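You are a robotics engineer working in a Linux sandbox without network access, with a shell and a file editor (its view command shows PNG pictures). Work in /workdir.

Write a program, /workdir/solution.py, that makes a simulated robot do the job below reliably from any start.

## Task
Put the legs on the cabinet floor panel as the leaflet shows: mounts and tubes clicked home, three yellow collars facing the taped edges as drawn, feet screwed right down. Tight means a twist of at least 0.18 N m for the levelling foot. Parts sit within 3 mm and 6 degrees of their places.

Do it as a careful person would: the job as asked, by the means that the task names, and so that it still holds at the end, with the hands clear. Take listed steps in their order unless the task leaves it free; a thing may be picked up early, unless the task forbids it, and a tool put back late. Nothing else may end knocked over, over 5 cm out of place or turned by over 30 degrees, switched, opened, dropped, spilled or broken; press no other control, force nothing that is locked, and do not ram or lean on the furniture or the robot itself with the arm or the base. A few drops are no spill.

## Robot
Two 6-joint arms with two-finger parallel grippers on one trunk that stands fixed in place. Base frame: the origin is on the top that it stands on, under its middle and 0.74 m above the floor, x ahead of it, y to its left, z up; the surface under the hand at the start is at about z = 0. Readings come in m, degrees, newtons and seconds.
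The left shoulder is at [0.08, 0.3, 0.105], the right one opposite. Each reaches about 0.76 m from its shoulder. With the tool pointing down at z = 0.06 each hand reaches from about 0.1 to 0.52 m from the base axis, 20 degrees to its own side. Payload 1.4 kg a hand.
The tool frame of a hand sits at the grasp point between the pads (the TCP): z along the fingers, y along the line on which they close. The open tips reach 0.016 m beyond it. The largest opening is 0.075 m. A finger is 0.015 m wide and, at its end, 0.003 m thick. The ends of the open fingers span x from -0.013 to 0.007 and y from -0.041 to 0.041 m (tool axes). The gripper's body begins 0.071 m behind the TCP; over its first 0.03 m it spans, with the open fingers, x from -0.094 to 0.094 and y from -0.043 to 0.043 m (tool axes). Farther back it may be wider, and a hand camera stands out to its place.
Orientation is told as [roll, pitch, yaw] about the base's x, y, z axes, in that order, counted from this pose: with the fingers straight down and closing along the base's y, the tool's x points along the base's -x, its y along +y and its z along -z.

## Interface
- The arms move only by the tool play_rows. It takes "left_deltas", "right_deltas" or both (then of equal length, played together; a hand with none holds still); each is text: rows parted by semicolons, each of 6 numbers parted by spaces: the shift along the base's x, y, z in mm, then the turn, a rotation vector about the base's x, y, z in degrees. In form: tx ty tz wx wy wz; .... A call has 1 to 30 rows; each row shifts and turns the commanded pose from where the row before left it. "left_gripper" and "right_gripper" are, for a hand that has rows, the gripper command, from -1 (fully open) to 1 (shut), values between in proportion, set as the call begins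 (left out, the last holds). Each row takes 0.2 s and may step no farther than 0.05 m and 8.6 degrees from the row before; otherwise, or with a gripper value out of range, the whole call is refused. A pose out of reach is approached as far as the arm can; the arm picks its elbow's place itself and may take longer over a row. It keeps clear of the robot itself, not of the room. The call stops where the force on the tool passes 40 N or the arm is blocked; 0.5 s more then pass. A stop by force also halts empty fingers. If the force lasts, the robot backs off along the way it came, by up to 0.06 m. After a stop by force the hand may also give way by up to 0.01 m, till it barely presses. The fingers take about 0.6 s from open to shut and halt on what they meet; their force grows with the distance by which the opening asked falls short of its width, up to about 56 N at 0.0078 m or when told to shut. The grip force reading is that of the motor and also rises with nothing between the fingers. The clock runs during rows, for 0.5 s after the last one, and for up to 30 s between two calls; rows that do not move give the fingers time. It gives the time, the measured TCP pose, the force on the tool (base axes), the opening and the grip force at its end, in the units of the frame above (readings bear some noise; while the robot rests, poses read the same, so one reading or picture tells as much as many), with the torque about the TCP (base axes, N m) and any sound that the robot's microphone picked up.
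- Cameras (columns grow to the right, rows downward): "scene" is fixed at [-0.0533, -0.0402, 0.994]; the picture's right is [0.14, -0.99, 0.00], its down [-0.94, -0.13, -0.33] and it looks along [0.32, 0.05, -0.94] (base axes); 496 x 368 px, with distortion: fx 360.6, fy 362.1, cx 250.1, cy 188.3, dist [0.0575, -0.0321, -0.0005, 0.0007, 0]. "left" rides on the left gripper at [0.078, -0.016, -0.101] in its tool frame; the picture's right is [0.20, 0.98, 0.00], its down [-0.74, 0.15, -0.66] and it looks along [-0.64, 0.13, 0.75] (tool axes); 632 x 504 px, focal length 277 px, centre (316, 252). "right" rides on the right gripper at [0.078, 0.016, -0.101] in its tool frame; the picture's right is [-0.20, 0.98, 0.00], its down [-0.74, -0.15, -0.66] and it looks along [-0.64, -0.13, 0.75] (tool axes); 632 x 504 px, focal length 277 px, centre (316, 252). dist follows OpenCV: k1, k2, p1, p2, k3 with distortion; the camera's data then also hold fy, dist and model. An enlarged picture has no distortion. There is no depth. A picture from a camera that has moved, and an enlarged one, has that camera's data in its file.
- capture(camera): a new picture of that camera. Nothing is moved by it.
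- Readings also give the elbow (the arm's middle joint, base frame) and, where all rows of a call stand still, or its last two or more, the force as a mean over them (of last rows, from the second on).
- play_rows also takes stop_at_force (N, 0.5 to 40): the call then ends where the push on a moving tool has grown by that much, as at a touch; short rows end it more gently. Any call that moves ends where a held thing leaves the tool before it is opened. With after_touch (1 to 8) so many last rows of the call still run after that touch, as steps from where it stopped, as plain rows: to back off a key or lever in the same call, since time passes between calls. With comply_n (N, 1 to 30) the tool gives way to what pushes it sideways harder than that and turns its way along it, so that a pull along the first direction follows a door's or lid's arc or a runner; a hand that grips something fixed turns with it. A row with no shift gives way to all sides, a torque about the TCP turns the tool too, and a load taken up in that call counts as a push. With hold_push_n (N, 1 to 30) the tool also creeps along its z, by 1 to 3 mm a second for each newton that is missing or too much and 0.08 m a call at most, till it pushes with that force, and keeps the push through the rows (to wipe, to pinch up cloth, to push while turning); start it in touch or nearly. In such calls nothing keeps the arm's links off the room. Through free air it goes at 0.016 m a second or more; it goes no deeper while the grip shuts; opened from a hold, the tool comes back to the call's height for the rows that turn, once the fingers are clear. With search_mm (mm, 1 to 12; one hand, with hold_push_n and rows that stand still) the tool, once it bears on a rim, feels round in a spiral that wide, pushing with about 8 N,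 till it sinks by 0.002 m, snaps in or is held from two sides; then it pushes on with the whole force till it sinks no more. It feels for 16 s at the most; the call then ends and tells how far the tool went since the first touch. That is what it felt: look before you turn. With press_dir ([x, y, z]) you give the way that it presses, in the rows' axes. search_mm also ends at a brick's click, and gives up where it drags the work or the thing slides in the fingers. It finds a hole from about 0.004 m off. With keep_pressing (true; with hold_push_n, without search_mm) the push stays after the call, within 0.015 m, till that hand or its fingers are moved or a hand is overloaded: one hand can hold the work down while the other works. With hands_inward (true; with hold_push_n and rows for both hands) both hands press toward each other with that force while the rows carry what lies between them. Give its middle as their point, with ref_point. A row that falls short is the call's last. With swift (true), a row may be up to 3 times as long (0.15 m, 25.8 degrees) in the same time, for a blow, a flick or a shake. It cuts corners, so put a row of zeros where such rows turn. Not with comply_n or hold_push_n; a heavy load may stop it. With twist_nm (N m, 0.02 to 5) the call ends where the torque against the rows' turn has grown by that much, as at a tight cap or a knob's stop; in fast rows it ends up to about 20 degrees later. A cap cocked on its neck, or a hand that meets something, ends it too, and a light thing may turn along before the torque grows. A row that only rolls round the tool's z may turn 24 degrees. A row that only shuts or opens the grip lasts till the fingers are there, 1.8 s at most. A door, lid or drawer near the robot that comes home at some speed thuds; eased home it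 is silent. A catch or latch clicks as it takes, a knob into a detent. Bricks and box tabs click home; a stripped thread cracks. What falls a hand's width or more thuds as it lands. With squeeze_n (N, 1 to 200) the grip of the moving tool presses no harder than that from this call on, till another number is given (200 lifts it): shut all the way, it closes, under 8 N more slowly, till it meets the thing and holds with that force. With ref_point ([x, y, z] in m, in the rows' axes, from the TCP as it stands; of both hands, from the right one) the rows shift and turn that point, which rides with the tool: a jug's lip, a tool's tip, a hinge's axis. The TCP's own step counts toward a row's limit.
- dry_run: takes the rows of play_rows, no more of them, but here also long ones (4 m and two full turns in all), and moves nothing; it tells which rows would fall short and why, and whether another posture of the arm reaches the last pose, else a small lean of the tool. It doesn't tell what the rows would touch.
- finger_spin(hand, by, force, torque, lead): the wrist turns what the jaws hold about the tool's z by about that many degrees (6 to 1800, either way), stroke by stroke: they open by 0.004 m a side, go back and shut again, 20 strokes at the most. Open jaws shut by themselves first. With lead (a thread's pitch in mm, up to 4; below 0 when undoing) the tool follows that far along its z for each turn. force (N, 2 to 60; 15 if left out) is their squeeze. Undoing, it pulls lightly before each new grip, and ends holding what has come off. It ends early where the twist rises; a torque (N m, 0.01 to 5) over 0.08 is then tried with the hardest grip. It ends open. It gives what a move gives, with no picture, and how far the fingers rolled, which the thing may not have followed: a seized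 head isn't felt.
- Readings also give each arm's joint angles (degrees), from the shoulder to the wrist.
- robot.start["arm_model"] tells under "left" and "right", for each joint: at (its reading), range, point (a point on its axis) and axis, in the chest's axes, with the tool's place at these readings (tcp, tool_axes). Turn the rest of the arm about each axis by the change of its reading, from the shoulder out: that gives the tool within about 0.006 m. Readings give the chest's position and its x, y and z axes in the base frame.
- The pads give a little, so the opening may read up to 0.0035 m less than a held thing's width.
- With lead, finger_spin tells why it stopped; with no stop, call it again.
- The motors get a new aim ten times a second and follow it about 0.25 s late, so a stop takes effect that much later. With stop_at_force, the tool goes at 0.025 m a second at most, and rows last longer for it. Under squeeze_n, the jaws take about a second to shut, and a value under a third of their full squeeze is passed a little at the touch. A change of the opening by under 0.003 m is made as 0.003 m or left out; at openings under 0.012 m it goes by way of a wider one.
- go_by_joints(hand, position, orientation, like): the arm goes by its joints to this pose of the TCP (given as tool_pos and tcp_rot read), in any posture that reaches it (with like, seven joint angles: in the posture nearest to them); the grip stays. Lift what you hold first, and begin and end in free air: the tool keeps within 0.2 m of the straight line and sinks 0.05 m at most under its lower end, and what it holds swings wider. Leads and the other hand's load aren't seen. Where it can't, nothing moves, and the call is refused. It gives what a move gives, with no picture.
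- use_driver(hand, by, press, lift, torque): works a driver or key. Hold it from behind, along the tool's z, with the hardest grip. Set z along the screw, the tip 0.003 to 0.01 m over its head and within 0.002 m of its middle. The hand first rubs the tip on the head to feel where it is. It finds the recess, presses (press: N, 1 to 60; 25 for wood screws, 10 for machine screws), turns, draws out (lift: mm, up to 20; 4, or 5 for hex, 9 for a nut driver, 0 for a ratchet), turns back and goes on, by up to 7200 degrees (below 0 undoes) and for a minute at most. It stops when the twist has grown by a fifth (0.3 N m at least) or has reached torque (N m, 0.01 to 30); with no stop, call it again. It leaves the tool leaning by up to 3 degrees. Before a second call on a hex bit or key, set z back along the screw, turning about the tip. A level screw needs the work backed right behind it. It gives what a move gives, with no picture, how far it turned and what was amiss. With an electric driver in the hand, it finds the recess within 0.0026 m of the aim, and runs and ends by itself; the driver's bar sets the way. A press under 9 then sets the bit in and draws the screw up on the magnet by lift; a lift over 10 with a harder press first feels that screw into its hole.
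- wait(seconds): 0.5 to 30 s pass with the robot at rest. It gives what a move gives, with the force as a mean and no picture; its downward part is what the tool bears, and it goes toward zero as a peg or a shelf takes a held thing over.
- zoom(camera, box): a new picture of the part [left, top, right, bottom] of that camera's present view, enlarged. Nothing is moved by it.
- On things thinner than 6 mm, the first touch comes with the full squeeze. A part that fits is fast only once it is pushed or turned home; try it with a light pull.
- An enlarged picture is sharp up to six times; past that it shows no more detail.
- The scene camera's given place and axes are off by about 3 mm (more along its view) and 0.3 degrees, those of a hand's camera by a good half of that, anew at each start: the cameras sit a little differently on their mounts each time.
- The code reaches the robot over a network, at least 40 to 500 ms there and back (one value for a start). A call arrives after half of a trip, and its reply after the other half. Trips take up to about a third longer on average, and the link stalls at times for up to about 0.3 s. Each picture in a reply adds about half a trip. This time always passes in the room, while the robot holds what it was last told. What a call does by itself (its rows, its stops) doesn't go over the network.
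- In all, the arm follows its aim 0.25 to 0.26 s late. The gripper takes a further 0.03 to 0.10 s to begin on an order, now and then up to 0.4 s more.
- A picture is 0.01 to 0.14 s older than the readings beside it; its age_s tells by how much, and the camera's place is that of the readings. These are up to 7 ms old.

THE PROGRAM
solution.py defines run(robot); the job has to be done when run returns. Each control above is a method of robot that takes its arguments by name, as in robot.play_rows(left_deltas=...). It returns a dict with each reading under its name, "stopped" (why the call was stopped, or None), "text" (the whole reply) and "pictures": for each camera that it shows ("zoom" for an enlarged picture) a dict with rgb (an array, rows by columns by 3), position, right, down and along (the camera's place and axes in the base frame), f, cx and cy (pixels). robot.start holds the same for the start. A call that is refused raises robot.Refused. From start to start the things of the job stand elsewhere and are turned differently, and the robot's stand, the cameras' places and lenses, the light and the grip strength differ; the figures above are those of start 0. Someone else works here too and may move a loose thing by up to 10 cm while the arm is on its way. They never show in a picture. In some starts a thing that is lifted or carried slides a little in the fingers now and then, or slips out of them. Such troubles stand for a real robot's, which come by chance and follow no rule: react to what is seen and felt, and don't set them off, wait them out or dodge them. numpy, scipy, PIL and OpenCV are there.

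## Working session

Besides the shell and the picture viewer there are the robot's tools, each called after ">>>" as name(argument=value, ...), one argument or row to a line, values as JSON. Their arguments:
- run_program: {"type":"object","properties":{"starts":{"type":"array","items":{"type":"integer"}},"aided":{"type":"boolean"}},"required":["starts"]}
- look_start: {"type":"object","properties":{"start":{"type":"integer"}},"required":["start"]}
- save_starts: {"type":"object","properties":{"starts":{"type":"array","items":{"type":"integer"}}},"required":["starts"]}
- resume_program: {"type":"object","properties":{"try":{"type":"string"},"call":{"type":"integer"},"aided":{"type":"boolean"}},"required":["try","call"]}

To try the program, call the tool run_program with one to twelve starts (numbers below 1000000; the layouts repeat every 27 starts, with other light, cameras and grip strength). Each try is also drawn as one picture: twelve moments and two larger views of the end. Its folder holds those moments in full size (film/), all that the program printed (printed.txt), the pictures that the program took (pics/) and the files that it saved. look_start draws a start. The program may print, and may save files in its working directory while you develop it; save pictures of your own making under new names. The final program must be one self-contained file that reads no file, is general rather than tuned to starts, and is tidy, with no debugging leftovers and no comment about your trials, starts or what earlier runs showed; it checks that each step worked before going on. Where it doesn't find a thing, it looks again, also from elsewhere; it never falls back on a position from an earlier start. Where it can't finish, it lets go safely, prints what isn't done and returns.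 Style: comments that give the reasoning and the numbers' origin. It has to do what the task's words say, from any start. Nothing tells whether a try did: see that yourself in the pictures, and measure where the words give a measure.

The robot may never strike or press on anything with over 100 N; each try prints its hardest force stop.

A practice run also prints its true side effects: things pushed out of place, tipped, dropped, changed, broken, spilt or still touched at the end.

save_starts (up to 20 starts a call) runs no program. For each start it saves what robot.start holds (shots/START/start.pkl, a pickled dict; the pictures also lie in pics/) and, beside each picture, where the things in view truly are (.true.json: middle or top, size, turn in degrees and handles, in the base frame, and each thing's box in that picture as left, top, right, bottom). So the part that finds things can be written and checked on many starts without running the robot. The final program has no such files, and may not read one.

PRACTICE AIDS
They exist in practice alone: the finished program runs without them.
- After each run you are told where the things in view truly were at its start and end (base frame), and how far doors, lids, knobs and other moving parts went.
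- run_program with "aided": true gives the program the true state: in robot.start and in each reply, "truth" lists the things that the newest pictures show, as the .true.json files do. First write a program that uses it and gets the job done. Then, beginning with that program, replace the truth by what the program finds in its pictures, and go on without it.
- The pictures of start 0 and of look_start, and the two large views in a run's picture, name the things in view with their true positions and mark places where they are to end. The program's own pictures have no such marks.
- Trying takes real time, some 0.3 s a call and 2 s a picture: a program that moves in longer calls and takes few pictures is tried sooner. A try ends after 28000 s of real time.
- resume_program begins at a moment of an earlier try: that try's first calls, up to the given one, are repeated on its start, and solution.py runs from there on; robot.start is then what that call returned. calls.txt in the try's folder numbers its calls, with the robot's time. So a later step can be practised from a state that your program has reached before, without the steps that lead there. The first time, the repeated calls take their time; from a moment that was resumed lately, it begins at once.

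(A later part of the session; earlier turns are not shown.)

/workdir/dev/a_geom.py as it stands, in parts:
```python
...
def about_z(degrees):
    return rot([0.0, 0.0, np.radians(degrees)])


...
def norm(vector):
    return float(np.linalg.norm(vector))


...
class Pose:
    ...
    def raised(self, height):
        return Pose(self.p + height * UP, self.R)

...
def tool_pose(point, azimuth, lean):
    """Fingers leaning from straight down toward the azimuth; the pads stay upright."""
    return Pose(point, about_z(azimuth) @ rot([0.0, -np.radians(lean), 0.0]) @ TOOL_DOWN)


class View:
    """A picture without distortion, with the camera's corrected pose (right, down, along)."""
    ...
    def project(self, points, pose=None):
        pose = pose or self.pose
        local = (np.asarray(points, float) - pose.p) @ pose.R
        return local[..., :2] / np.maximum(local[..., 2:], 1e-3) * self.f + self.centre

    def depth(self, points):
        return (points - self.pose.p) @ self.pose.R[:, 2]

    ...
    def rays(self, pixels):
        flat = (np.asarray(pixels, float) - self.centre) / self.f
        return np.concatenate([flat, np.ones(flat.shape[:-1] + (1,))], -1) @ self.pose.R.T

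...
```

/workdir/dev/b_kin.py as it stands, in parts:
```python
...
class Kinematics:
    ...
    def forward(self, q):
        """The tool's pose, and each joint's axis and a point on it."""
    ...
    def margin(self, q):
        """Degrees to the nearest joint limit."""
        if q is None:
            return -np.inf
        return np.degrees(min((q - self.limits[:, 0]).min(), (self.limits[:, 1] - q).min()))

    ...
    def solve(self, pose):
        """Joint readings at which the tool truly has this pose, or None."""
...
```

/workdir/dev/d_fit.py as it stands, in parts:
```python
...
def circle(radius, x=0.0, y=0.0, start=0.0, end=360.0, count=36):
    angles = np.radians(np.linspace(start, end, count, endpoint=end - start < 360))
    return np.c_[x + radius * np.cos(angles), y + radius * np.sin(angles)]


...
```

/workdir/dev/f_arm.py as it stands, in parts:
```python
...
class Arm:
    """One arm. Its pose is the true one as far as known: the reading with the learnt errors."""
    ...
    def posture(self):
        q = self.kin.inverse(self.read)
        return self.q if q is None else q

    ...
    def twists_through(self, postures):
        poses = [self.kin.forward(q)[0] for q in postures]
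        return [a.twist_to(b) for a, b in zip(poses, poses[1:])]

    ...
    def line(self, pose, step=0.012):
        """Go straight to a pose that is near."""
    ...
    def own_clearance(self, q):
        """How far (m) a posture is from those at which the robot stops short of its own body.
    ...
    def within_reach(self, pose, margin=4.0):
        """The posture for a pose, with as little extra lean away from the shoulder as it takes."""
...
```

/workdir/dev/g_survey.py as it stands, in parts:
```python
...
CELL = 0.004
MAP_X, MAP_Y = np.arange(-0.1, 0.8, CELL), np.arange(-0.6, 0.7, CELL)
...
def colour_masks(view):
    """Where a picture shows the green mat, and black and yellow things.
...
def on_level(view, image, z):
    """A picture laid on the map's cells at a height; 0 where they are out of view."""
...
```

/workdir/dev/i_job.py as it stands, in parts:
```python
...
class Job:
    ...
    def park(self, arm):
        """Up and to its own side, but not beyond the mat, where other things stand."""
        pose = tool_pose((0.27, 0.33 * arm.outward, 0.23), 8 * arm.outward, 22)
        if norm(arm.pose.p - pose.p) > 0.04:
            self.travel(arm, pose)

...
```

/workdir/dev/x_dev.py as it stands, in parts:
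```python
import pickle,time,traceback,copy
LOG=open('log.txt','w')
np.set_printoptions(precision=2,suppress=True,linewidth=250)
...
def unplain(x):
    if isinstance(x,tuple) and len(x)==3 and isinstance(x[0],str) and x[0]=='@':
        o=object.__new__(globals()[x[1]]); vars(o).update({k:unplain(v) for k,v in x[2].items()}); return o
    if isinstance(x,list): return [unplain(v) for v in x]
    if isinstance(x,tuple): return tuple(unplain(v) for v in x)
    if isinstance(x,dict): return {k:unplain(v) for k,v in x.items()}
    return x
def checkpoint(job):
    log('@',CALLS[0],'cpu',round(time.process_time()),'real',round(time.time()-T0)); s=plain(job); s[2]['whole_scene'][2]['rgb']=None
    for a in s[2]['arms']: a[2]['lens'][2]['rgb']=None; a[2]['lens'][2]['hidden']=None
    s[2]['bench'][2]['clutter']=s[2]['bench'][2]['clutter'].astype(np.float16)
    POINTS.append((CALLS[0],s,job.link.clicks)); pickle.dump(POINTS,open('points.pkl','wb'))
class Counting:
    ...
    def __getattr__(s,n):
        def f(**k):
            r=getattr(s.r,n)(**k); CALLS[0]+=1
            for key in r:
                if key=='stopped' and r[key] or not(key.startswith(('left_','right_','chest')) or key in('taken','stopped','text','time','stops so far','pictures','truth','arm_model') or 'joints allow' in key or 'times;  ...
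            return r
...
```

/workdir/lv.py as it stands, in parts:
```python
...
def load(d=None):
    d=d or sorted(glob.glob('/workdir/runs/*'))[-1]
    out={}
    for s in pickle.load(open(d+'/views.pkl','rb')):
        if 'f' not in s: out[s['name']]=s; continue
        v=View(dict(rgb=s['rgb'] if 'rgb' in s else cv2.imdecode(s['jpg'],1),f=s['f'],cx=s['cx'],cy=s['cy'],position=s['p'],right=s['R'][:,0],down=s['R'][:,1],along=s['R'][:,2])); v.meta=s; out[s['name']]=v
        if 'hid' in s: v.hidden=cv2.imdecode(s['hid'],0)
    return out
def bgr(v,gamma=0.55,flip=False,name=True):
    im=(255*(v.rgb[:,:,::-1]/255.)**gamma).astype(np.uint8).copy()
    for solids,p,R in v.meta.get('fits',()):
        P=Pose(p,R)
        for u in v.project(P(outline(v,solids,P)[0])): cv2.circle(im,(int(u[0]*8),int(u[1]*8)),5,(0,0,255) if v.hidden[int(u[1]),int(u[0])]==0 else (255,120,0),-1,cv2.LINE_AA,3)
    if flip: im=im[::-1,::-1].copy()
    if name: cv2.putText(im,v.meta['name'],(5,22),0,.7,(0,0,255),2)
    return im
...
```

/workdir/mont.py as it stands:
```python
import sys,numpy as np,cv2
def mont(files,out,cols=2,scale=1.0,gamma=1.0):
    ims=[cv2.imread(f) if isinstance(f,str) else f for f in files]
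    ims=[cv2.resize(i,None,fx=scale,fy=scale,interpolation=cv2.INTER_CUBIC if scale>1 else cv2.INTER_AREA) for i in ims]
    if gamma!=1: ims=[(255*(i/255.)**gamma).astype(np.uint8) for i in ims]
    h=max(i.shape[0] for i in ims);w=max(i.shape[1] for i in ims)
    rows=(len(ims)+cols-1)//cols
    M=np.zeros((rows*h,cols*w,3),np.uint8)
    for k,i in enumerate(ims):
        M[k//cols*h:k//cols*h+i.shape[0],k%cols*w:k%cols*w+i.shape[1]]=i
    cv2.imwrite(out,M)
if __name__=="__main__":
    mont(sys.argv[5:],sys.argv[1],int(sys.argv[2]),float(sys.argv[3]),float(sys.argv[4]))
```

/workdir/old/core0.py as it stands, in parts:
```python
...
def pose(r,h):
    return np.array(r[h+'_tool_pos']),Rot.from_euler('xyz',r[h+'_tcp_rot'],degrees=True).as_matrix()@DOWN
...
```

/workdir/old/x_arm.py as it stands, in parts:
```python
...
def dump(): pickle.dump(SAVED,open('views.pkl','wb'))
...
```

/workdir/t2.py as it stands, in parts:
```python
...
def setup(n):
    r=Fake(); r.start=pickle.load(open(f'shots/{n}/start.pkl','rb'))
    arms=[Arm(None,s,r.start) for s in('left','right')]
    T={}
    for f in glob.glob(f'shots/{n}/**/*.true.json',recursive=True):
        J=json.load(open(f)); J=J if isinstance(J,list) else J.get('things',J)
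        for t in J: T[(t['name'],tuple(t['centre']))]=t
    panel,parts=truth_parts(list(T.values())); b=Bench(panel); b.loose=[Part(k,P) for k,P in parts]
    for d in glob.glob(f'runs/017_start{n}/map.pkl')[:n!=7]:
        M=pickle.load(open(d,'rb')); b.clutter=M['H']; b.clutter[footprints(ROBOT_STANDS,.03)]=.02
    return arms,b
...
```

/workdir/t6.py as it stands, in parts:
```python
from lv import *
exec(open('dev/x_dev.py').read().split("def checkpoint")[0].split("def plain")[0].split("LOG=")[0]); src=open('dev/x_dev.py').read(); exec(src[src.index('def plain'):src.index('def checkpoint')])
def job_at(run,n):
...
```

View /workdir/v/a.png

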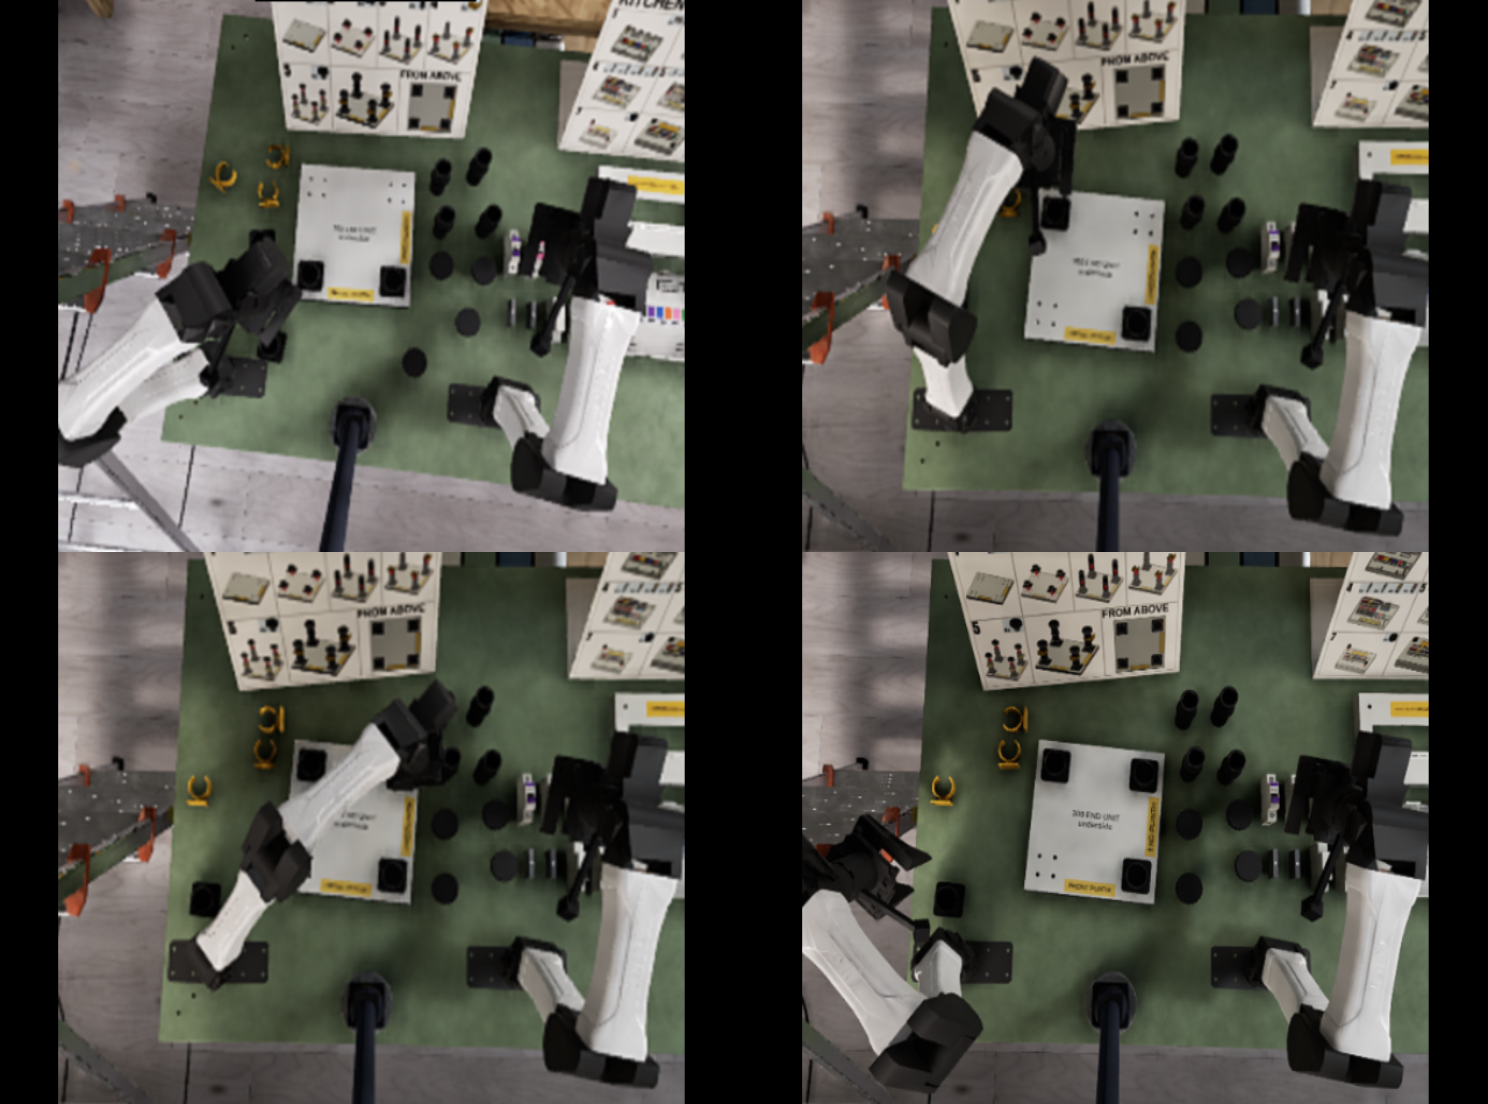

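```bash
cd /workdir; python3 - <<'E'
from lv import *
V=load('runs/034_start3')
names=[n for n in V if 'survey' in n]
print(names[:60])
sel=[n for n in names if n.startswith(names[0][:2])]
ims=[bgr(V[n],flip=V[n].rgb.shape[0]>400) for n in sel]
mont(ims,'v/a.png',6,.5)
E
```

```text
['60survey0', '60survey1', '60survey2', '60survey3', '60survey4', '60survey5', '60survey6', '60survey7', '60survey8', '60survey9', '60survey10', '60survey11', '60survey12', '60survey13', '60survey14', '60survey15', '60survey16', '60survey17', '60survey18', '60survey19', '60survey20', '60survey21', '60survey22', '60survey23', '60survey24', '60survey25', '189survey0', '189survey1', '189survey2', '189survey3', '189survey4', '189survey5', '189survey6', '189survey7', '189survey8', '189survey9', '216survey0', '216survey1', '216survey2', '216survey3', '216survey4', '216survey5', '216survey6', '216survey7', '216survey8', '216survey9', '243survey0', '243survey1', '243survey2', '243survey3', '243survey4', '243survey5', '243survey6', '243survey7', '243survey8', '243survey9', '270survey0', '270survey1', '270survey2', '270survey3']
```

View /workdir/v/a.png

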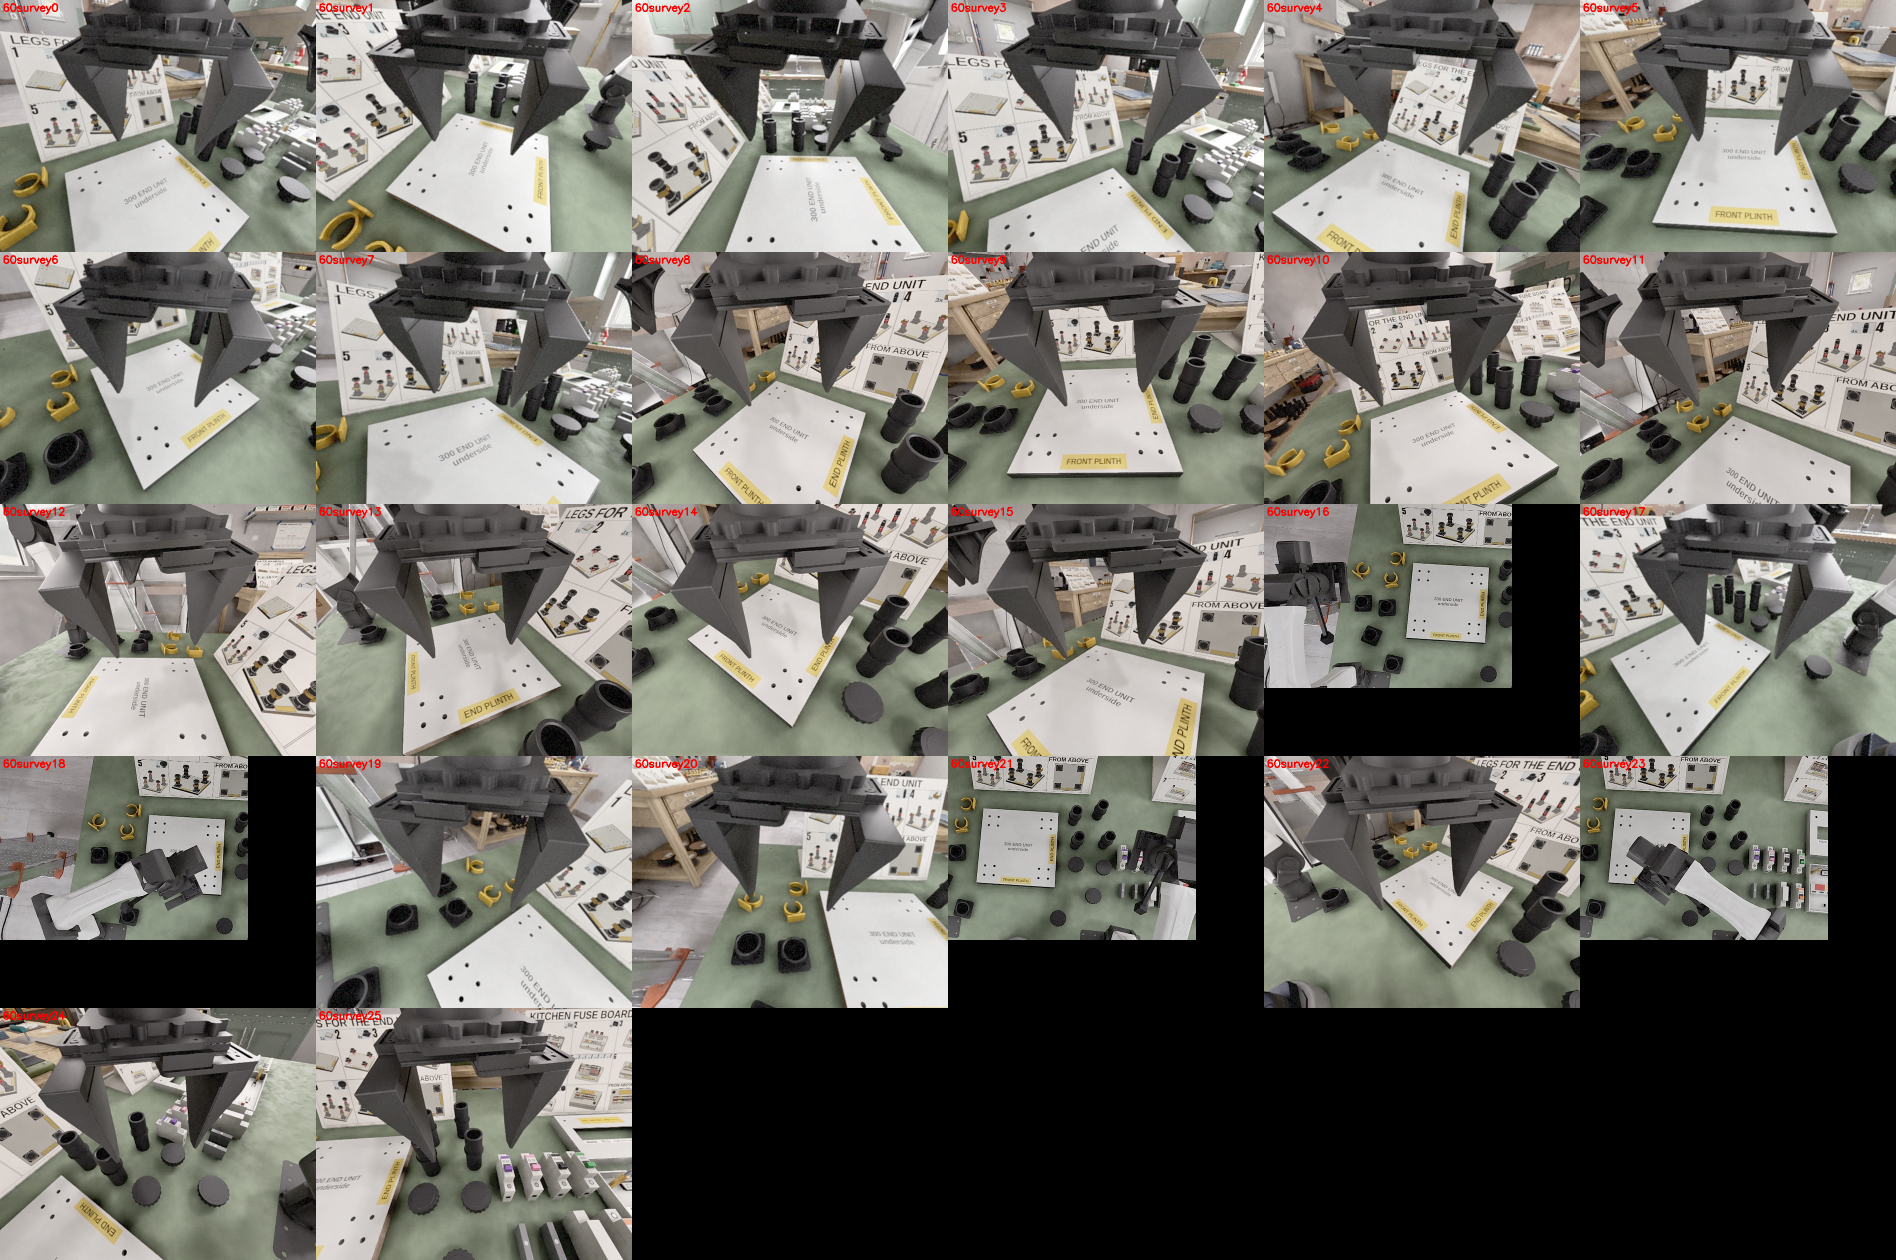

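```bash
cd /workdir; cat > t14.py <<'E'
from t2 import *
exec(open('dev/x_dev.py').read().split('def checkpoint')[0].replace("LOG=open('log.txt','w')","LOG=sys.stdout"))
P=pickle.load(open('runs/034_start3/points.pkl','rb'))
for n,s,c in P[3:8]:
    job=unplain(s); a=job.arms[0]
    tool,_,at=a.kin.forward(a.q)
    print(n,np.degrees(a.q),'elbow',at[2]*1000,'wrist',at[3]*1000,at[4]*1000,'tcp',tool.p*1000)
for n in range(20):
    r=pickle.load(open(f'shots/{n}/start.pkl','rb')); pic=r['pictures']['scene']
    v=View(pic); m=colour_masks(v)['mat'].astype(np.uint8)
    m=cv2.morphologyEx(m,cv2.MORPH_OPEN,np.ones((5,5)))
    g=on_level(v,m,0)>.9
    k,lab,st,_=cv2.connectedComponentsWithStats(g.astype(np.uint8))
    keep=np.isin(lab,[i for i in range(1,k) if st[i,4]>150])
    out=[]
    for x in (-.05,0,.1,.2,.3,.4,.5,.6):
        i=int((x-MAP_X[0])/CELL); js=np.nonzero(keep[i-3:i+4].any(0))[0]
        out.append(int(1000*MAP_Y[js.max()]) if len(js) else 0)
    arms,b=setup(n)
    print(n,out,'panel',b.panel.p[:2]*1000,round(b.panel.yaw), 'mounts',[tuple(np.round(p.pose.p[:2]*1000).astype(int).tolist()) for p in b.loose if p.kind=='mount'])
E
python3 t14.py
```

```text
166 [ 44.6 -26.4 110.5  83.1  92.6  10.3] elbow [ -9.42 368.38 341.51] wrist [159.73 201.65 426.29] [198.83 163.04 362.89] tcp [167.47 193.64 182.23]
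193 [ 32.7 -36.1 114.7  82.7  89.2  21.2] elbow [-54.15 373.22 318.34] wrist [137.99 249.94 425.5 ] [189.44 216.85 368.08] tcp [160.29 214.02 185.  ]
220 [ 32.  -36.1 116.4  82.9  88.5  22.2] elbow [-55.04 371.82 318.34] wrist [141.2  249.26 418.68] [191.42 217.83 359.26] tcp [155.88 215.43 177.37]
247 [ 33.5 -34.3 114.3  83.6  90.4  21.7] elbow [-47.47 371.06 323.13] wrist [145.06 243.7  424.67] [194.09 211.2  364.84] tcp [160.7  215.3  182.54]
274 [ 32.6 -36.9 115.6  82.7  88.9  21.2] elbow [-56.78 374.61 316.15] wrist [135.73 251.57 422.9 ] [187.17 218.62 365.38] tcp [157.25 215.2  182.43]
0 [400, 396, 288, 348, 376, 396, 360, -107] panel [290.  59.] -1 mounts [(197, 241), (163, 356), (292, 246), (286, 344)]
1 [444, 484, 520, 516, 520, 516, 516, 516] panel [345. 148.] 3 mounts [(157, 302), (151, 440), (271, 346), (248, 456)]
2 [500, 504, 504, 500, 500, 500, 500, 496] panel [313. 137.] 5 mounts [(183, 347), (167, 442), (293, 349), (305, 437)]
3 [404, 404, 296, 380, 412, 404, 332, 388] panel [350.  36.] 2 mounts [(123, 195), (210, 281), (311, 243), (319, 326)]
4 [408, 408, 312, 400, 408, 392, 304, 404] panel [358.  57.] -2 mounts [(148, 173), (182, 263), (291, 253), (250, 353)]
5 [440, 464, 508, 504, 504, 508, 508, 508] panel [328. 134.] 3 mounts [(179, 347), (229, 444), (287, 355), (321, 448)]
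6 [412, 412, 296, 364, 408, 412, 320, 364] panel [304.  38.] -4 mounts [(156, 236), (163, 331), (282, 242), (248, 328)]
7 [508, 508, 508, 508, 516, 368, 340, -143] panel [292. 152.] 2 mounts [(202, 340), (177, 439), (300, 335), (277, 449)]
8 [408, 408, 300, 324, 412, 408, 412, 320] panel [327.  34.] 1 mounts [(164, 232), (186, 344), (318, 238), (309, 339)]
9 [412, 412, 308, 396, 412, 412, 408, 368] panel [365.  40.] 5 mounts [(127, 145), (208, 307), (329, 243), (306, 350)]
10 [408, 408, 292, 344, 368, 400, 368, -107] panel [336.  50.] -5 mounts [(173, 256), (158, 337), (292, 251), (281, 333)]
11 [504, 504, 500, 416, 504, 500, 488, 444] panel [288. 131.] 0 mounts [(168, 323), (202, 435), (304, 321), (325, 430)]
12 [512, 264, 512, 340, 476, 512, 444, 372] panel [302. 138.] -2 mounts [(194, 351), (153, 447), (297, 350), (320, 453)]
13 [412, 416, 412, 340, 352, 384, 308, 348] panel [282.  62.] 0 mounts [(94, 154), (155, 301), (300, 251), (261, 346)]
14 [636, 696, 300, 376, 408, 404, 396, 312] panel [356.  54.] -3 mounts [(151, 188), (165, 286), (263, 247), (312, 352)]
15 [512, 512, 512, 448, 516, 512, 312, -83] panel [336. 147.] 4 mounts [(142, 216), (198, 343), (305, 336), (263, 441)]
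16 [396, 396, 292, 376, 408, 400, 288, 384] panel [273.  45.] -5 mounts [(190, 255), (162, 344), (291, 248), (248, 347)]
17 [408, 412, 316, 408, 412, 408, 380, 400] panel [355.  54.] 0 mounts [(85, 149), (193, 259), (315, 240), (325, 349)]
18 [408, 408, 288, 324, 368, 408, 364, 292] panel [307.  43.] -7 mounts [(105, 137), (183, 342), (320, 238), (224, 245)]
19 [412, 412, 296, 368, 404, 412, 388, 280] panel [300.  49.] 3 mounts [(108, 158), (227, 320), (287, 237), (313, 349)]
```

```bash
cd /workdir; python3 - <<'E'
from lv import *
V=load('runs/034_start3')
def draw(v,flip):
    im=bgr(v,name=False)
    for y,c in ((.41,(0,255,255)),(.46,(0,0,255)),(.51,(255,0,0))):
        for x in np.arange(-.3,.61,.1):
            for z in (0,):
                p=np.array([x,y,z])
                if v.depth(p)>.03: cv2.circle(im,tuple(np.round(v.project(p)).astype(int).tolist()),2,c,-1)
    return im
ims=[draw(V[f'60survey{i}'],0) for i in (12,13,19,18)]
r=pickle.load(open('shots/3/start.pkl','rb')); v=View(r['pictures']['scene']); v.meta={}
ims[3]=cv2.resize(bgr(v,name=False),(632,469))
mont(ims,'v/a.png',2,1.5)
E
```

```text
(no output)
```

View /workdir/v/a.png

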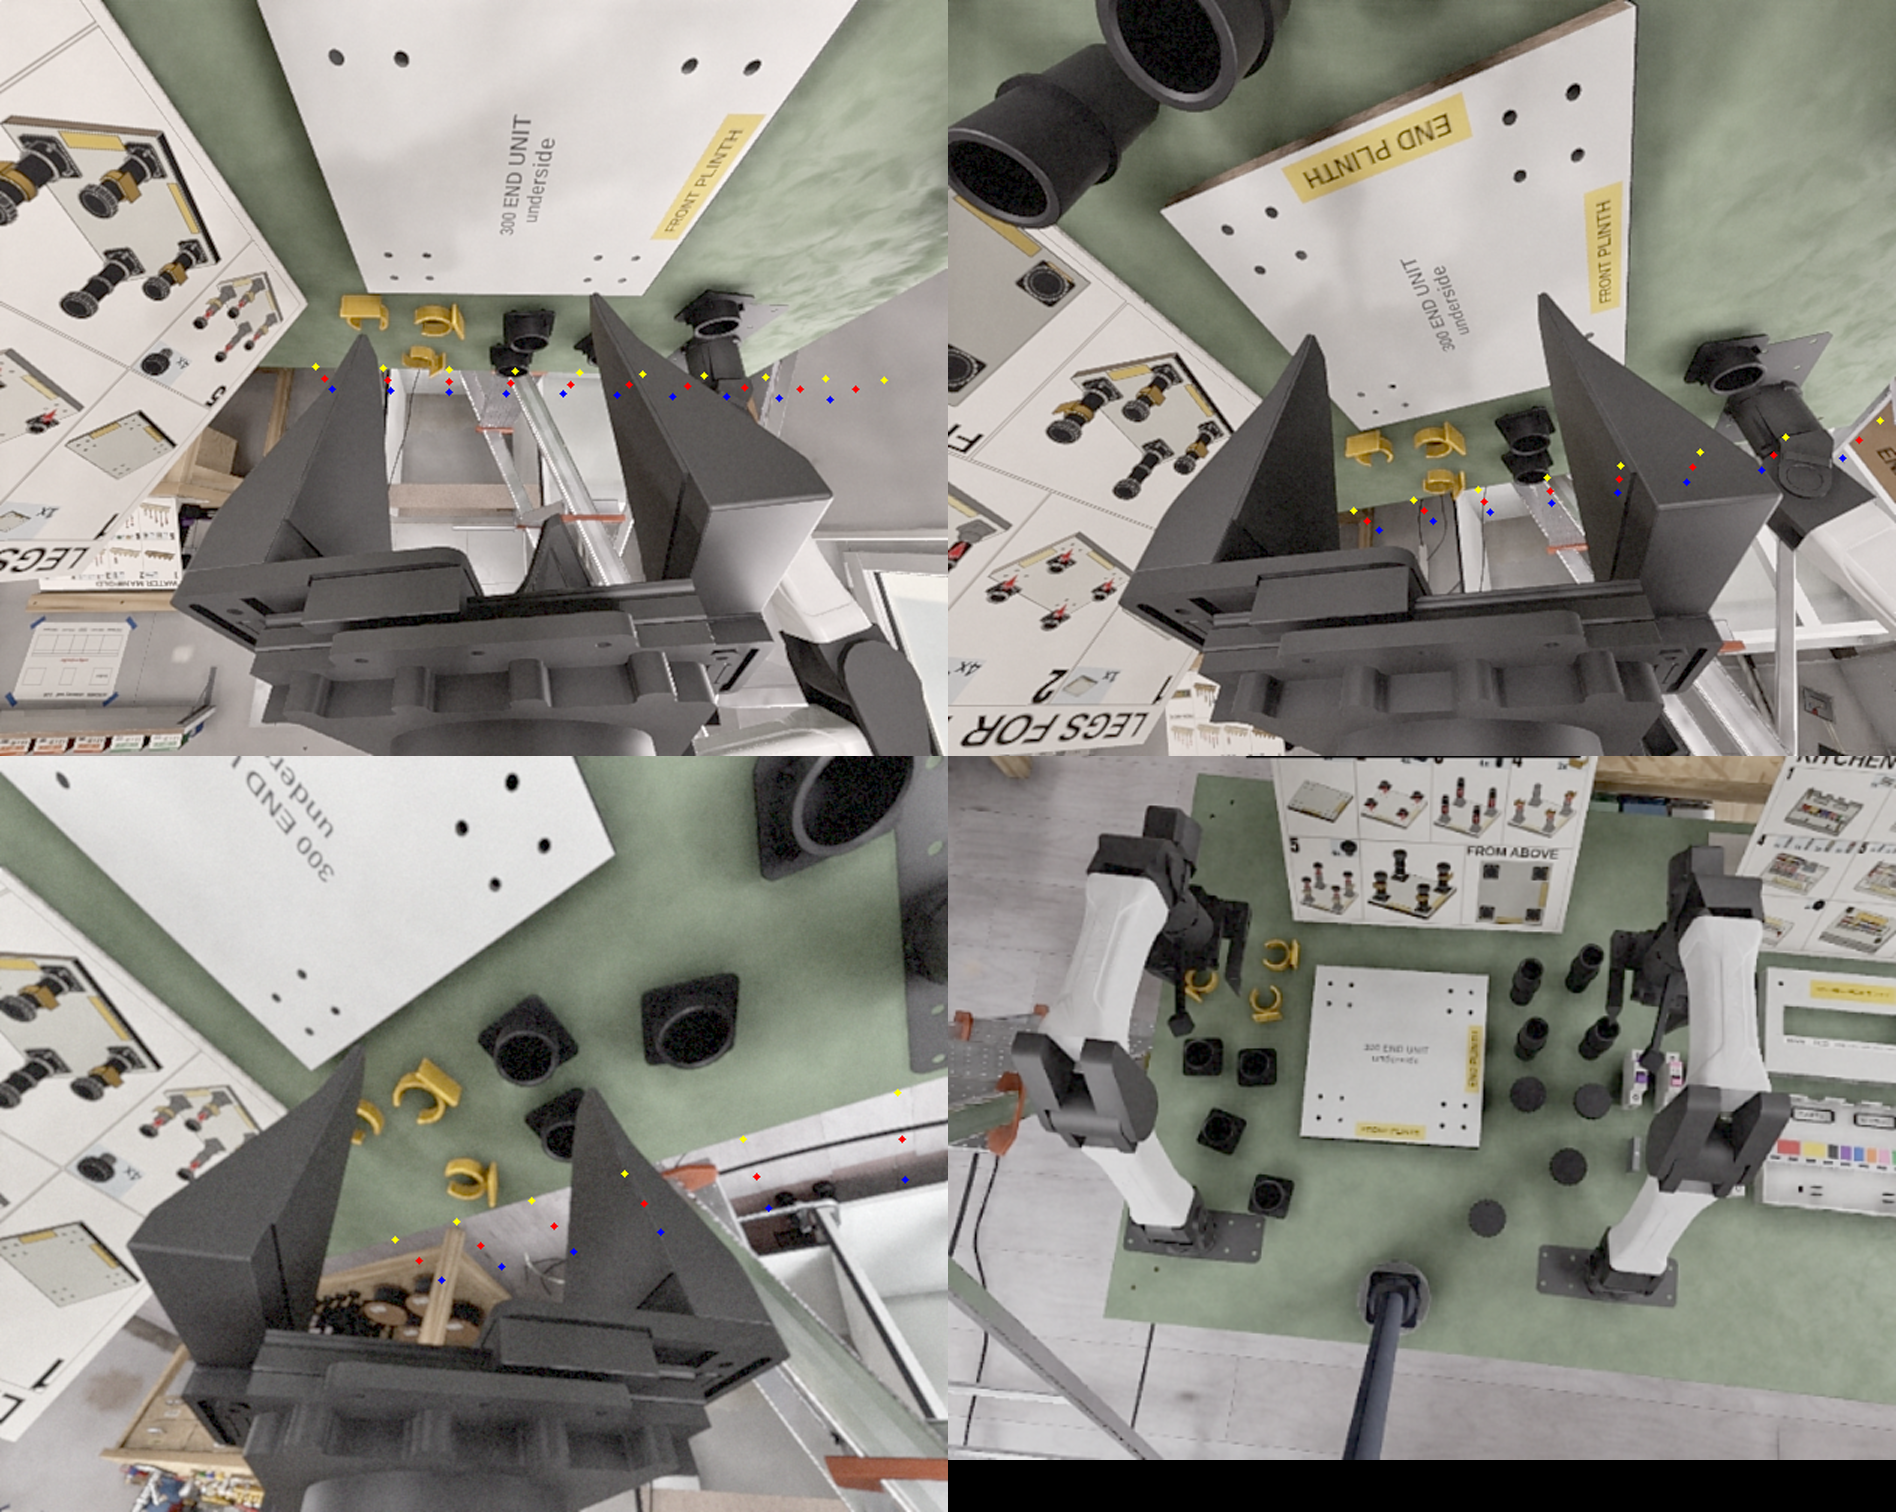

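```bash
cd /workdir; python3 - <<'E'
from lv import *
V=load('runs/034_start3')
r=pickle.load(open('shots/3/start.pkl','rb')); S=View(r['pictures']['scene'])
def tri(*obs):
    A=np.zeros((3,3));b=np.zeros(3)
    for v,px in obs:
        d=v.rays(np.array(px,float)); d/=norm(d); M=np.eye(3)-np.outer(d,d); A+=M;b+=M@v.pose.p
    p=np.linalg.solve(A,b); print(p*1000,[np.round(v.project(p)-px,1) for v,px in obs])
tri((V['60survey19'],(460,279)),(S,(32,185)))
tri((V['60survey19'],(590,476)),(V['60survey12'],(385,346)))
for y in (.45,.5,.55,.6):
    v=V['60survey12']
    for px in ((380,345),(345,250),(405,385)):
        d=v.rays(np.array(px,float)); print(y,px,1000*(v.pose.p+d*(y-v.pose.p[1])/d[1]))
E
```

```text
[ 270.22  822.48 -349.43] [array([ 4.5, -1.9]), array([ 0.2, -3.5])]
[204.72 463.25 211.33] [array([-0.5,  2. ]), array([ 0.4, -0.6])]
0.45 (380, 345) [220.57 450.   211.09]
0.45 (345, 250) [288.41 450.    -9.27]
0.45 (405, 385) [174.61 450.   289.96]
0.5 (380, 345) [206.34 500.   208.81]
0.5 (345, 250) [279.62 500.   -29.19]
0.5 (405, 385) [156.7 500.  294. ]
0.55 (380, 345) [192.12 550.   206.53]
0.55 (345, 250) [270.83 550.   -49.12]
0.55 (405, 385) [138.8  550.   298.03]
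0.6 (380, 345) [177.89 600.   204.25]
0.6 (345, 250) [262.04 600.   -69.05]
0.6 (405, 385) [120.89 600.   302.07]
```

```bash
cd /workdir; cat t12.py | head -50; cat bx.sh rs.sh; cat dev/e9.py | head -40; grep -n "fall short\|dry" runs/034_start1/log.txt | cut -c1-400 | head
```

```text
import pickle,sys,collections
src=open('solution.py').read().split('import pickle,time')[0]; exec(src)
np.set_printoptions(precision=3,suppress=True,linewidth=200)
D=pickle.load(open('runs/029_start3/dry.pkl','rb'))
st=pickle.load(open('shots/3/start.pkl','rb'))
L,R=[Arm(None,s,st) for s in ('left','right')]
at=L.kin.forward(D[0][3][0])[2]
pos=[];neg=[]
for tag,side,qs,both,t in D:
    m=re.search(r'\(row (\d+): ([^;]*); short by ([\d.]+) m and ([\d.]+)',t)
    k=int(m.group(1)) if m else 25
    neg+=qs[max(k-4,1):k-(1 if m else 0)]
    if m: pos.append((qs[k],m.group(2),float(m.group(3))))
def seg(P,a,b):
    u=b-a; t=np.clip((P-a)@u/(u@u),0,1); return np.linalg.norm(P-a-t[...,None]*u,axis=-1)
def feats(q):
    T,_,j=R.kin.forward(q); pts={'edge':T(BODY_EDGE),'lens':T(R.lens_place.p)[None],'tip':T([[0,.04,0],[0,-.04,0]]),'wrist':np.linspace(j[3],T([0,0,-.11]),6)}
    obs={'pole':(np.array([0,0,0.]),np.array([0,0,1.])),'stand':(at[0]*[1,1,0],at[0]*[1,1,0]+[0,0,.12]),'upper':(at[1],at[2])}
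    return {(a,b):seg(pts[a],*obs[b]).min() for a in pts for b in obs}
N=[feats(q) for q in neg]; P=[feats(p[0]) for p in pos]
low={k:np.sort([n[k] for n in N])[[0,2,10]] for k in N[0]}
for k in low: print(k,low[k],'explains',sum(p[k]<low[k][0]+.005 for p in P))
for p,f in zip(pos,P):
    k=min(f,key=lambda k:f[k]-low[k][0])
    if f[k]-low[k][0]>.004: print(p[1][19:],p[2],k,round(f[k]-low[k][0],3),{a[0]+b[0]:round(float(v),3) for (a,b),v in f.items() if v<.12})
print('=====')
import matplotlib; matplotlib.use('Agg'); import matplotlib.pyplot as plt
fig,ax=plt.subplots(2,3,figsize=(18,12))
def pts(q):
    T,_,j=R.kin.forward(q); return T(R.lens_place.p),T([-.04,0,-.085]),j[3]
for i in range(3):
    a=np.array([pts(q)[i] for q in neg]); 
    ax[0,i].plot(a[:,1],a[:,0],'.',c='g',ms=2); ax[1,i].plot(np.hypot(a[:,0],a[:,1]),a[:,2],'.',c='g',ms=2)
    for why,c in (('body','r'),('other','b')):
        b=np.array([pts(p[0])[i] for p in pos if why in p[1]]); ax[0,i].plot(b[:,1],b[:,0],'x',c=c); ax[1,i].plot(np.hypot(b[:,0],b[:,1]),b[:,2],'x',c=c)
    ax[0,i].set_aspect(1)
plt.tight_layout(); plt.savefig('v/a.png',dpi=70)
cat dev/[a-j]_*.py dev/x_dev.py "$@" > solution.py
echo "RESUME=('$1',$2)" > dev/r.py; shift; shift; sh bx.sh dev/r.py "$@"
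def resumed(job):
    def press(self,point,done):
        def rep(tag,q):
            b=self.bearing(q,point,self.wound); t=self.kin.forward(q)[0].twist_to(self.kin.forward(b)[0])
            log(tag,round(self.wound,1),self.force,'off',1000*t[:3],np.degrees(t[3:]),'dq',np.degrees(b-q),'at',1000*self.pose.p)
        q=self.posture()
        for name,steps in (('slow',np.arange(8,40,2.)),('mid',[8,16,23,30,36]),('fast',[8,34]),('fast2',[34])):
            try:
                for f in steps: self.bear(point,f); rep(name,q)
            except Trouble as t: log(name,f,t,self.force)
            self.bear(point,0.); rep('rel',q)
        try:
            self.bear(point,16); rep('pre',q)
            for i in range(3):
                self.play([STILL]*8,hold_push_n=30,press_dir=[0,0,-1],keep_pressing=True); rep('hold',q); log(self.reply['text'][:300])
        except Trouble as t: log(t,self.force)
        raise SystemError
    Arm.press=press
    job.carry('tube')
55:   ! 172 left hand would fall short : row 17 (row 17: the arm would meet the robot's body; short by 0.008 m and 0.0 degrees; no clear posture reaches the last pose from here; it does with the tool turned by [-9.0, 12.0, 0.0] degrees about
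56:   ! 173 left hand would fall short : row 12, 13, 14, 15, 16, 17 (row 12: the arm would meet the robot's body; short by 0.023 m and 3.0 degrees; another posture of the arm reaches the last pose)
57:   ! 176 right hand would fall short : row 13, 14, 15, 16, 17 (row 13: the arm would meet the other arm; short by 0.01 m and 1.0 degrees; no clear posture reaches the last pose from here)
58:   ! 177 right hand would fall short : row 13, 14, 15, 16, 17 (row 13: the arm would meet the other arm; short by 0.005 m and 0.0 degrees; no clear posture reaches the last pose from here)
```

```bash
cd /workdir; cat > dev/e10.py <<'E'
def run(robot):
    job=Job(robot); D=[]; rng=np.random.default_rng(1)
    for arm in job.arms:
        arm.line(tool_pose(arm.pose.p + [-0.03, 0, 0.06], 0, 15)); job.park(arm)
    arm=job.arms[0]
    try:
      while len(D)<1800:
        r=rng.uniform(.085,.15); az=rng.uniform(-80,45)
        p=arm.kin.base*[1,1,0]+about_z(az)@[r,0,rng.uniform(.033,.043)]
        pose=tool_pose(p,az+rng.uniform(-120,120),rng.uniform(-50,45))
        stops=[arm.posture(),arm.within_reach(pose.raised(.10)),arm.kin.solve(pose.raised(.04)),arm.kin.solve(pose)]
        if any(arm.kin.margin(q)<1 for q in stops): continue
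        if arm.own_clearance(stops[-1])<-.03: continue
        path=stops[:1]+[q for a,b,count in zip(stops,stops[1:],(12,3,4)) for q in np.linspace(a,b,count+1)[1:]]
        t=robot.dry_run(left_deltas=";".join(map(row_of,arm.twists_through(path))))['text']
        D.append((path,t,pose.p,pose.R))
    finally: pickle.dump(D,open('dry.pkl','wb'))
E
sh bx.sh dev/e10.py
```

```text
(no output)
```

>>> run_program(
  starts=[1],
)

```text
start 1: the program ran to its end; ended at 546 s after 1804 calls; force stops 0; side effects: none; picture: runs/035_start1/film.png
truly, at the start (base frame, m): cabinet floor panel middle [0.345, 0.148, 0.009], turned -87.0 degrees; plinth collar middle [0.406, 0.336, 0.012], turned -71.0 degrees; plinth collar middle [0.404, 0.423, 0.012], turned -111.0 degrees; plinth collar middle [0.478, 0.378, 0.012], turned -4.0 degrees; leg mount middle [0.157, 0.302, 0.018], turned -100.0 degrees; leg tube middle [0.388, -0.037, 0.052], turned -99.0 degrees; levelling foot middle [0.144, 0.007, 0.021], turned -105.0 degrees; leg mount middle [0.151, 0.44, 0.018], turned -114.0 degrees; leg tube middle [0.389, -0.166, 0.052], turned -85.0 degrees; levelling foot middle [0.123, -0.114, 0.021], turned -95.0 degrees; leg mount middle [0.271, 0.346, 0.018], turned -59.0 degrees; leg tube middle [0.451, -0.032, 0.052], turned -96.0 degrees; levelling foot middle [0.299, -0.044, 0.021], turned -104.0 degrees; leg mount middle [0.248, 0.456, 0.018], turned -83.0 degrees; leg tube middle [0.591, -0.072, 0.052], turned -56.0 degrees; levelling foot middle [0.213, -0.079, 0.021], turned -60.0 degrees
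truly, at the end (base frame, m): cabinet floor panel middle [0.345, 0.148, 0.009], turned -87.0 degrees; plinth collar middle [0.406, 0.336, 0.012], turned -71.0 degrees; plinth collar middle [0.404, 0.423, 0.012], turned -111.0 degrees; plinth collar middle [0.478, 0.378, 0.012], turned -4.0 degrees; leg mount middle [0.157, 0.302, 0.018], turned -100.0 degrees; leg tube middle [0.388, -0.037, 0.052], turned -99.0 degrees; levelling foot middle [0.144, 0.007, 0.021], turned -105.0 degrees; leg mount middle [0.151, 0.44, 0.018], turned -114.0 degrees; leg tube middle [0.389, -0.166, 0.052], turned -85.0 degrees; levelling foot middle [0.123, -0.114, 0.021], turned -95.0 degrees; leg mount middle [0.271, 0.346, 0.018], turned -59.0 degrees; leg tube middle [0.451, -0.032, 0.052], turned -96.0 degrees; levelling foot middle [0.299, -0.044, 0.021], turned -104.0 degrees; leg mount middle [0.248, 0.456, 0.018], turned -83.0 degrees; leg tube middle [0.591, -0.072, 0.052], turned -56.0 degrees; levelling foot middle [0.213, -0.079, 0.021], turned -60.0 degrees
```

```bash
cd /workdir; cat > t15.py <<'E'
from lv import *
D=pickle.load(open('runs/035_start1/dry.pkl','rb'))
st=pickle.load(open('shots/1/start.pkl','rb'))
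L=Arm(None,'left',st)
X=[];Y=[];why=collections.Counter()
for path,t,p,R in D:
    m=re.search(r"fall short: row ([\d, ]+)\(row (\d+): ([^;]*); short by ([\d.]+) m and ([\d.]+)",t)
    rows=list(map(int,re.findall(r'\d+',m[1]))) if m else []
    if m: why[m[3]]+=1
    for r in range(13,20):
        if r in rows:
            if r==rows[0]: X.append(path[r]);Y.append(1)
            break
        if not rows or r<rows[0] or r-1 not in rows: X.append(path[r]);Y.append(0)
    if 19 in rows and rows[0]!=19: X.append(path[19]); Y.append(2)
X=np.array(X);Y=np.array(Y); print(why,np.bincount(Y))
own=np.array([L.own_clearance(q) for q in X])
for lo in np.arange(-.03,.05,.005):
    s=(own>=lo)&(own<lo+.005); print(round(lo,3),np.bincount(Y[s],minlength=3))
pickle.dump((X,Y),open('v/dry.pkl','wb'))
E
python3 t15.py
```

```text
Counter({"the arm would meet the robot's body": 993}) [8530  937  896]
-0.03 [ 46  37 103]
-0.025 [ 87  51 117]
-0.02 [142 108 168]
-0.015 [277 206 148]
-0.01 [555 204 140]
-0.005 [864 141  92]
0.0 [1073   64   37]
0.005 [1145   37   34]
0.01 [977  26  19]
0.015 [932  14  11]
0.02 [733  14  10]
0.025 [590   7   5]
0.03 [367   8   7]
0.035 [202   2   0]
0.04 [180   1   2]
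0.045 [157   1   1]
```

```bash
cd /workdir; cat > t16.py <<'E'
from lv import *
from scipy.optimize import minimize
X,Y=pickle.load(open('v/dry.pkl','rb')); Y=(Y>0)*1
st=pickle.load(open('shots/1/start.pkl','rb')); L=Arm(None,'left',st)
F=[L.kin.forward(q) for q in X]
TP=np.array([f[0].p for f in F]);TR=np.array([f[0].R for f in F]);AT=np.array([f[2] for f in F]);AX=np.array([f[1] for f in F])
own=np.array([L.own_clearance(q) for q in X])
def seg(P,a,b):
    u=b-a; t=np.clip(((P-a)*u).sum(-1)/(u*u).sum(-1),0,1); return np.linalg.norm(P-a-t[...,None]*u,axis=-1)
def pt(x): return TP+TR@np.array(x)
base=L.kin.base*[1,1,0]
obs={'stand':(base,base+[0,0,.06]),'shoulder':(AT[:,1]-.02*AX[:,1],AT[:,1]+.02*AX[:,1]),'upper':(AT[:,1],AT[:,2]),'plate':(base+[0,-.09,0],base+[0,.09,0])}
grid=[(x,y,z) for x in np.arange(-.1,.121,.02) for y in np.arange(-.08,.081,.02) for z in np.arange(-.17,.021,.02)]
left=np.ones(len(Y),bool)
Dm={(o,g):seg(pt(g),*obs[o]).astype(np.float32) for o in obs for g in grid}
for it in range(10):
    best=(0,)
    for k,d in Dm.items():
        thr=np.sort(d[(Y==0)])[12]
        n=((d<thr)&(Y==1)&left).sum()
        if n>best[0]: best=(n,k,thr)
    n,k,thr=best; left&=~(Dm[k]<thr); print(n,k[0],np.array(k[1])*1000,round(thr*1000),'left',(left&(Y==1)).sum(),'false',(~left&(Y==0)).sum())
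print(L.lens_place.p)
E
python3 t16.py
```

```text
473 upper [  80.  -20. -170.] 78 left 1360 false 12
327 stand [-40.   0. -50.] 135 left 1033 false 23
129 upper [  0. -60. -70.] 55 left 904 false 35
113 plate [-20.   0. -50.] 112 left 791 false 46
85 upper [  0.  60. -70.] 53 left 706 false 58
73 upper [  60.  -20. -110.] 62 left 633 false 69
51 stand [-40.   0. -10.] 127 left 582 false 80
46 plate [-20. -40.  10.] 55 left 536 false 90
40 upper [  0. -40. -30.] 61 left 496 false 102
38 upper [  0.  60. -50.] 50 left 458 false 113
[ 0.08 -0.02 -0.1 ]
```

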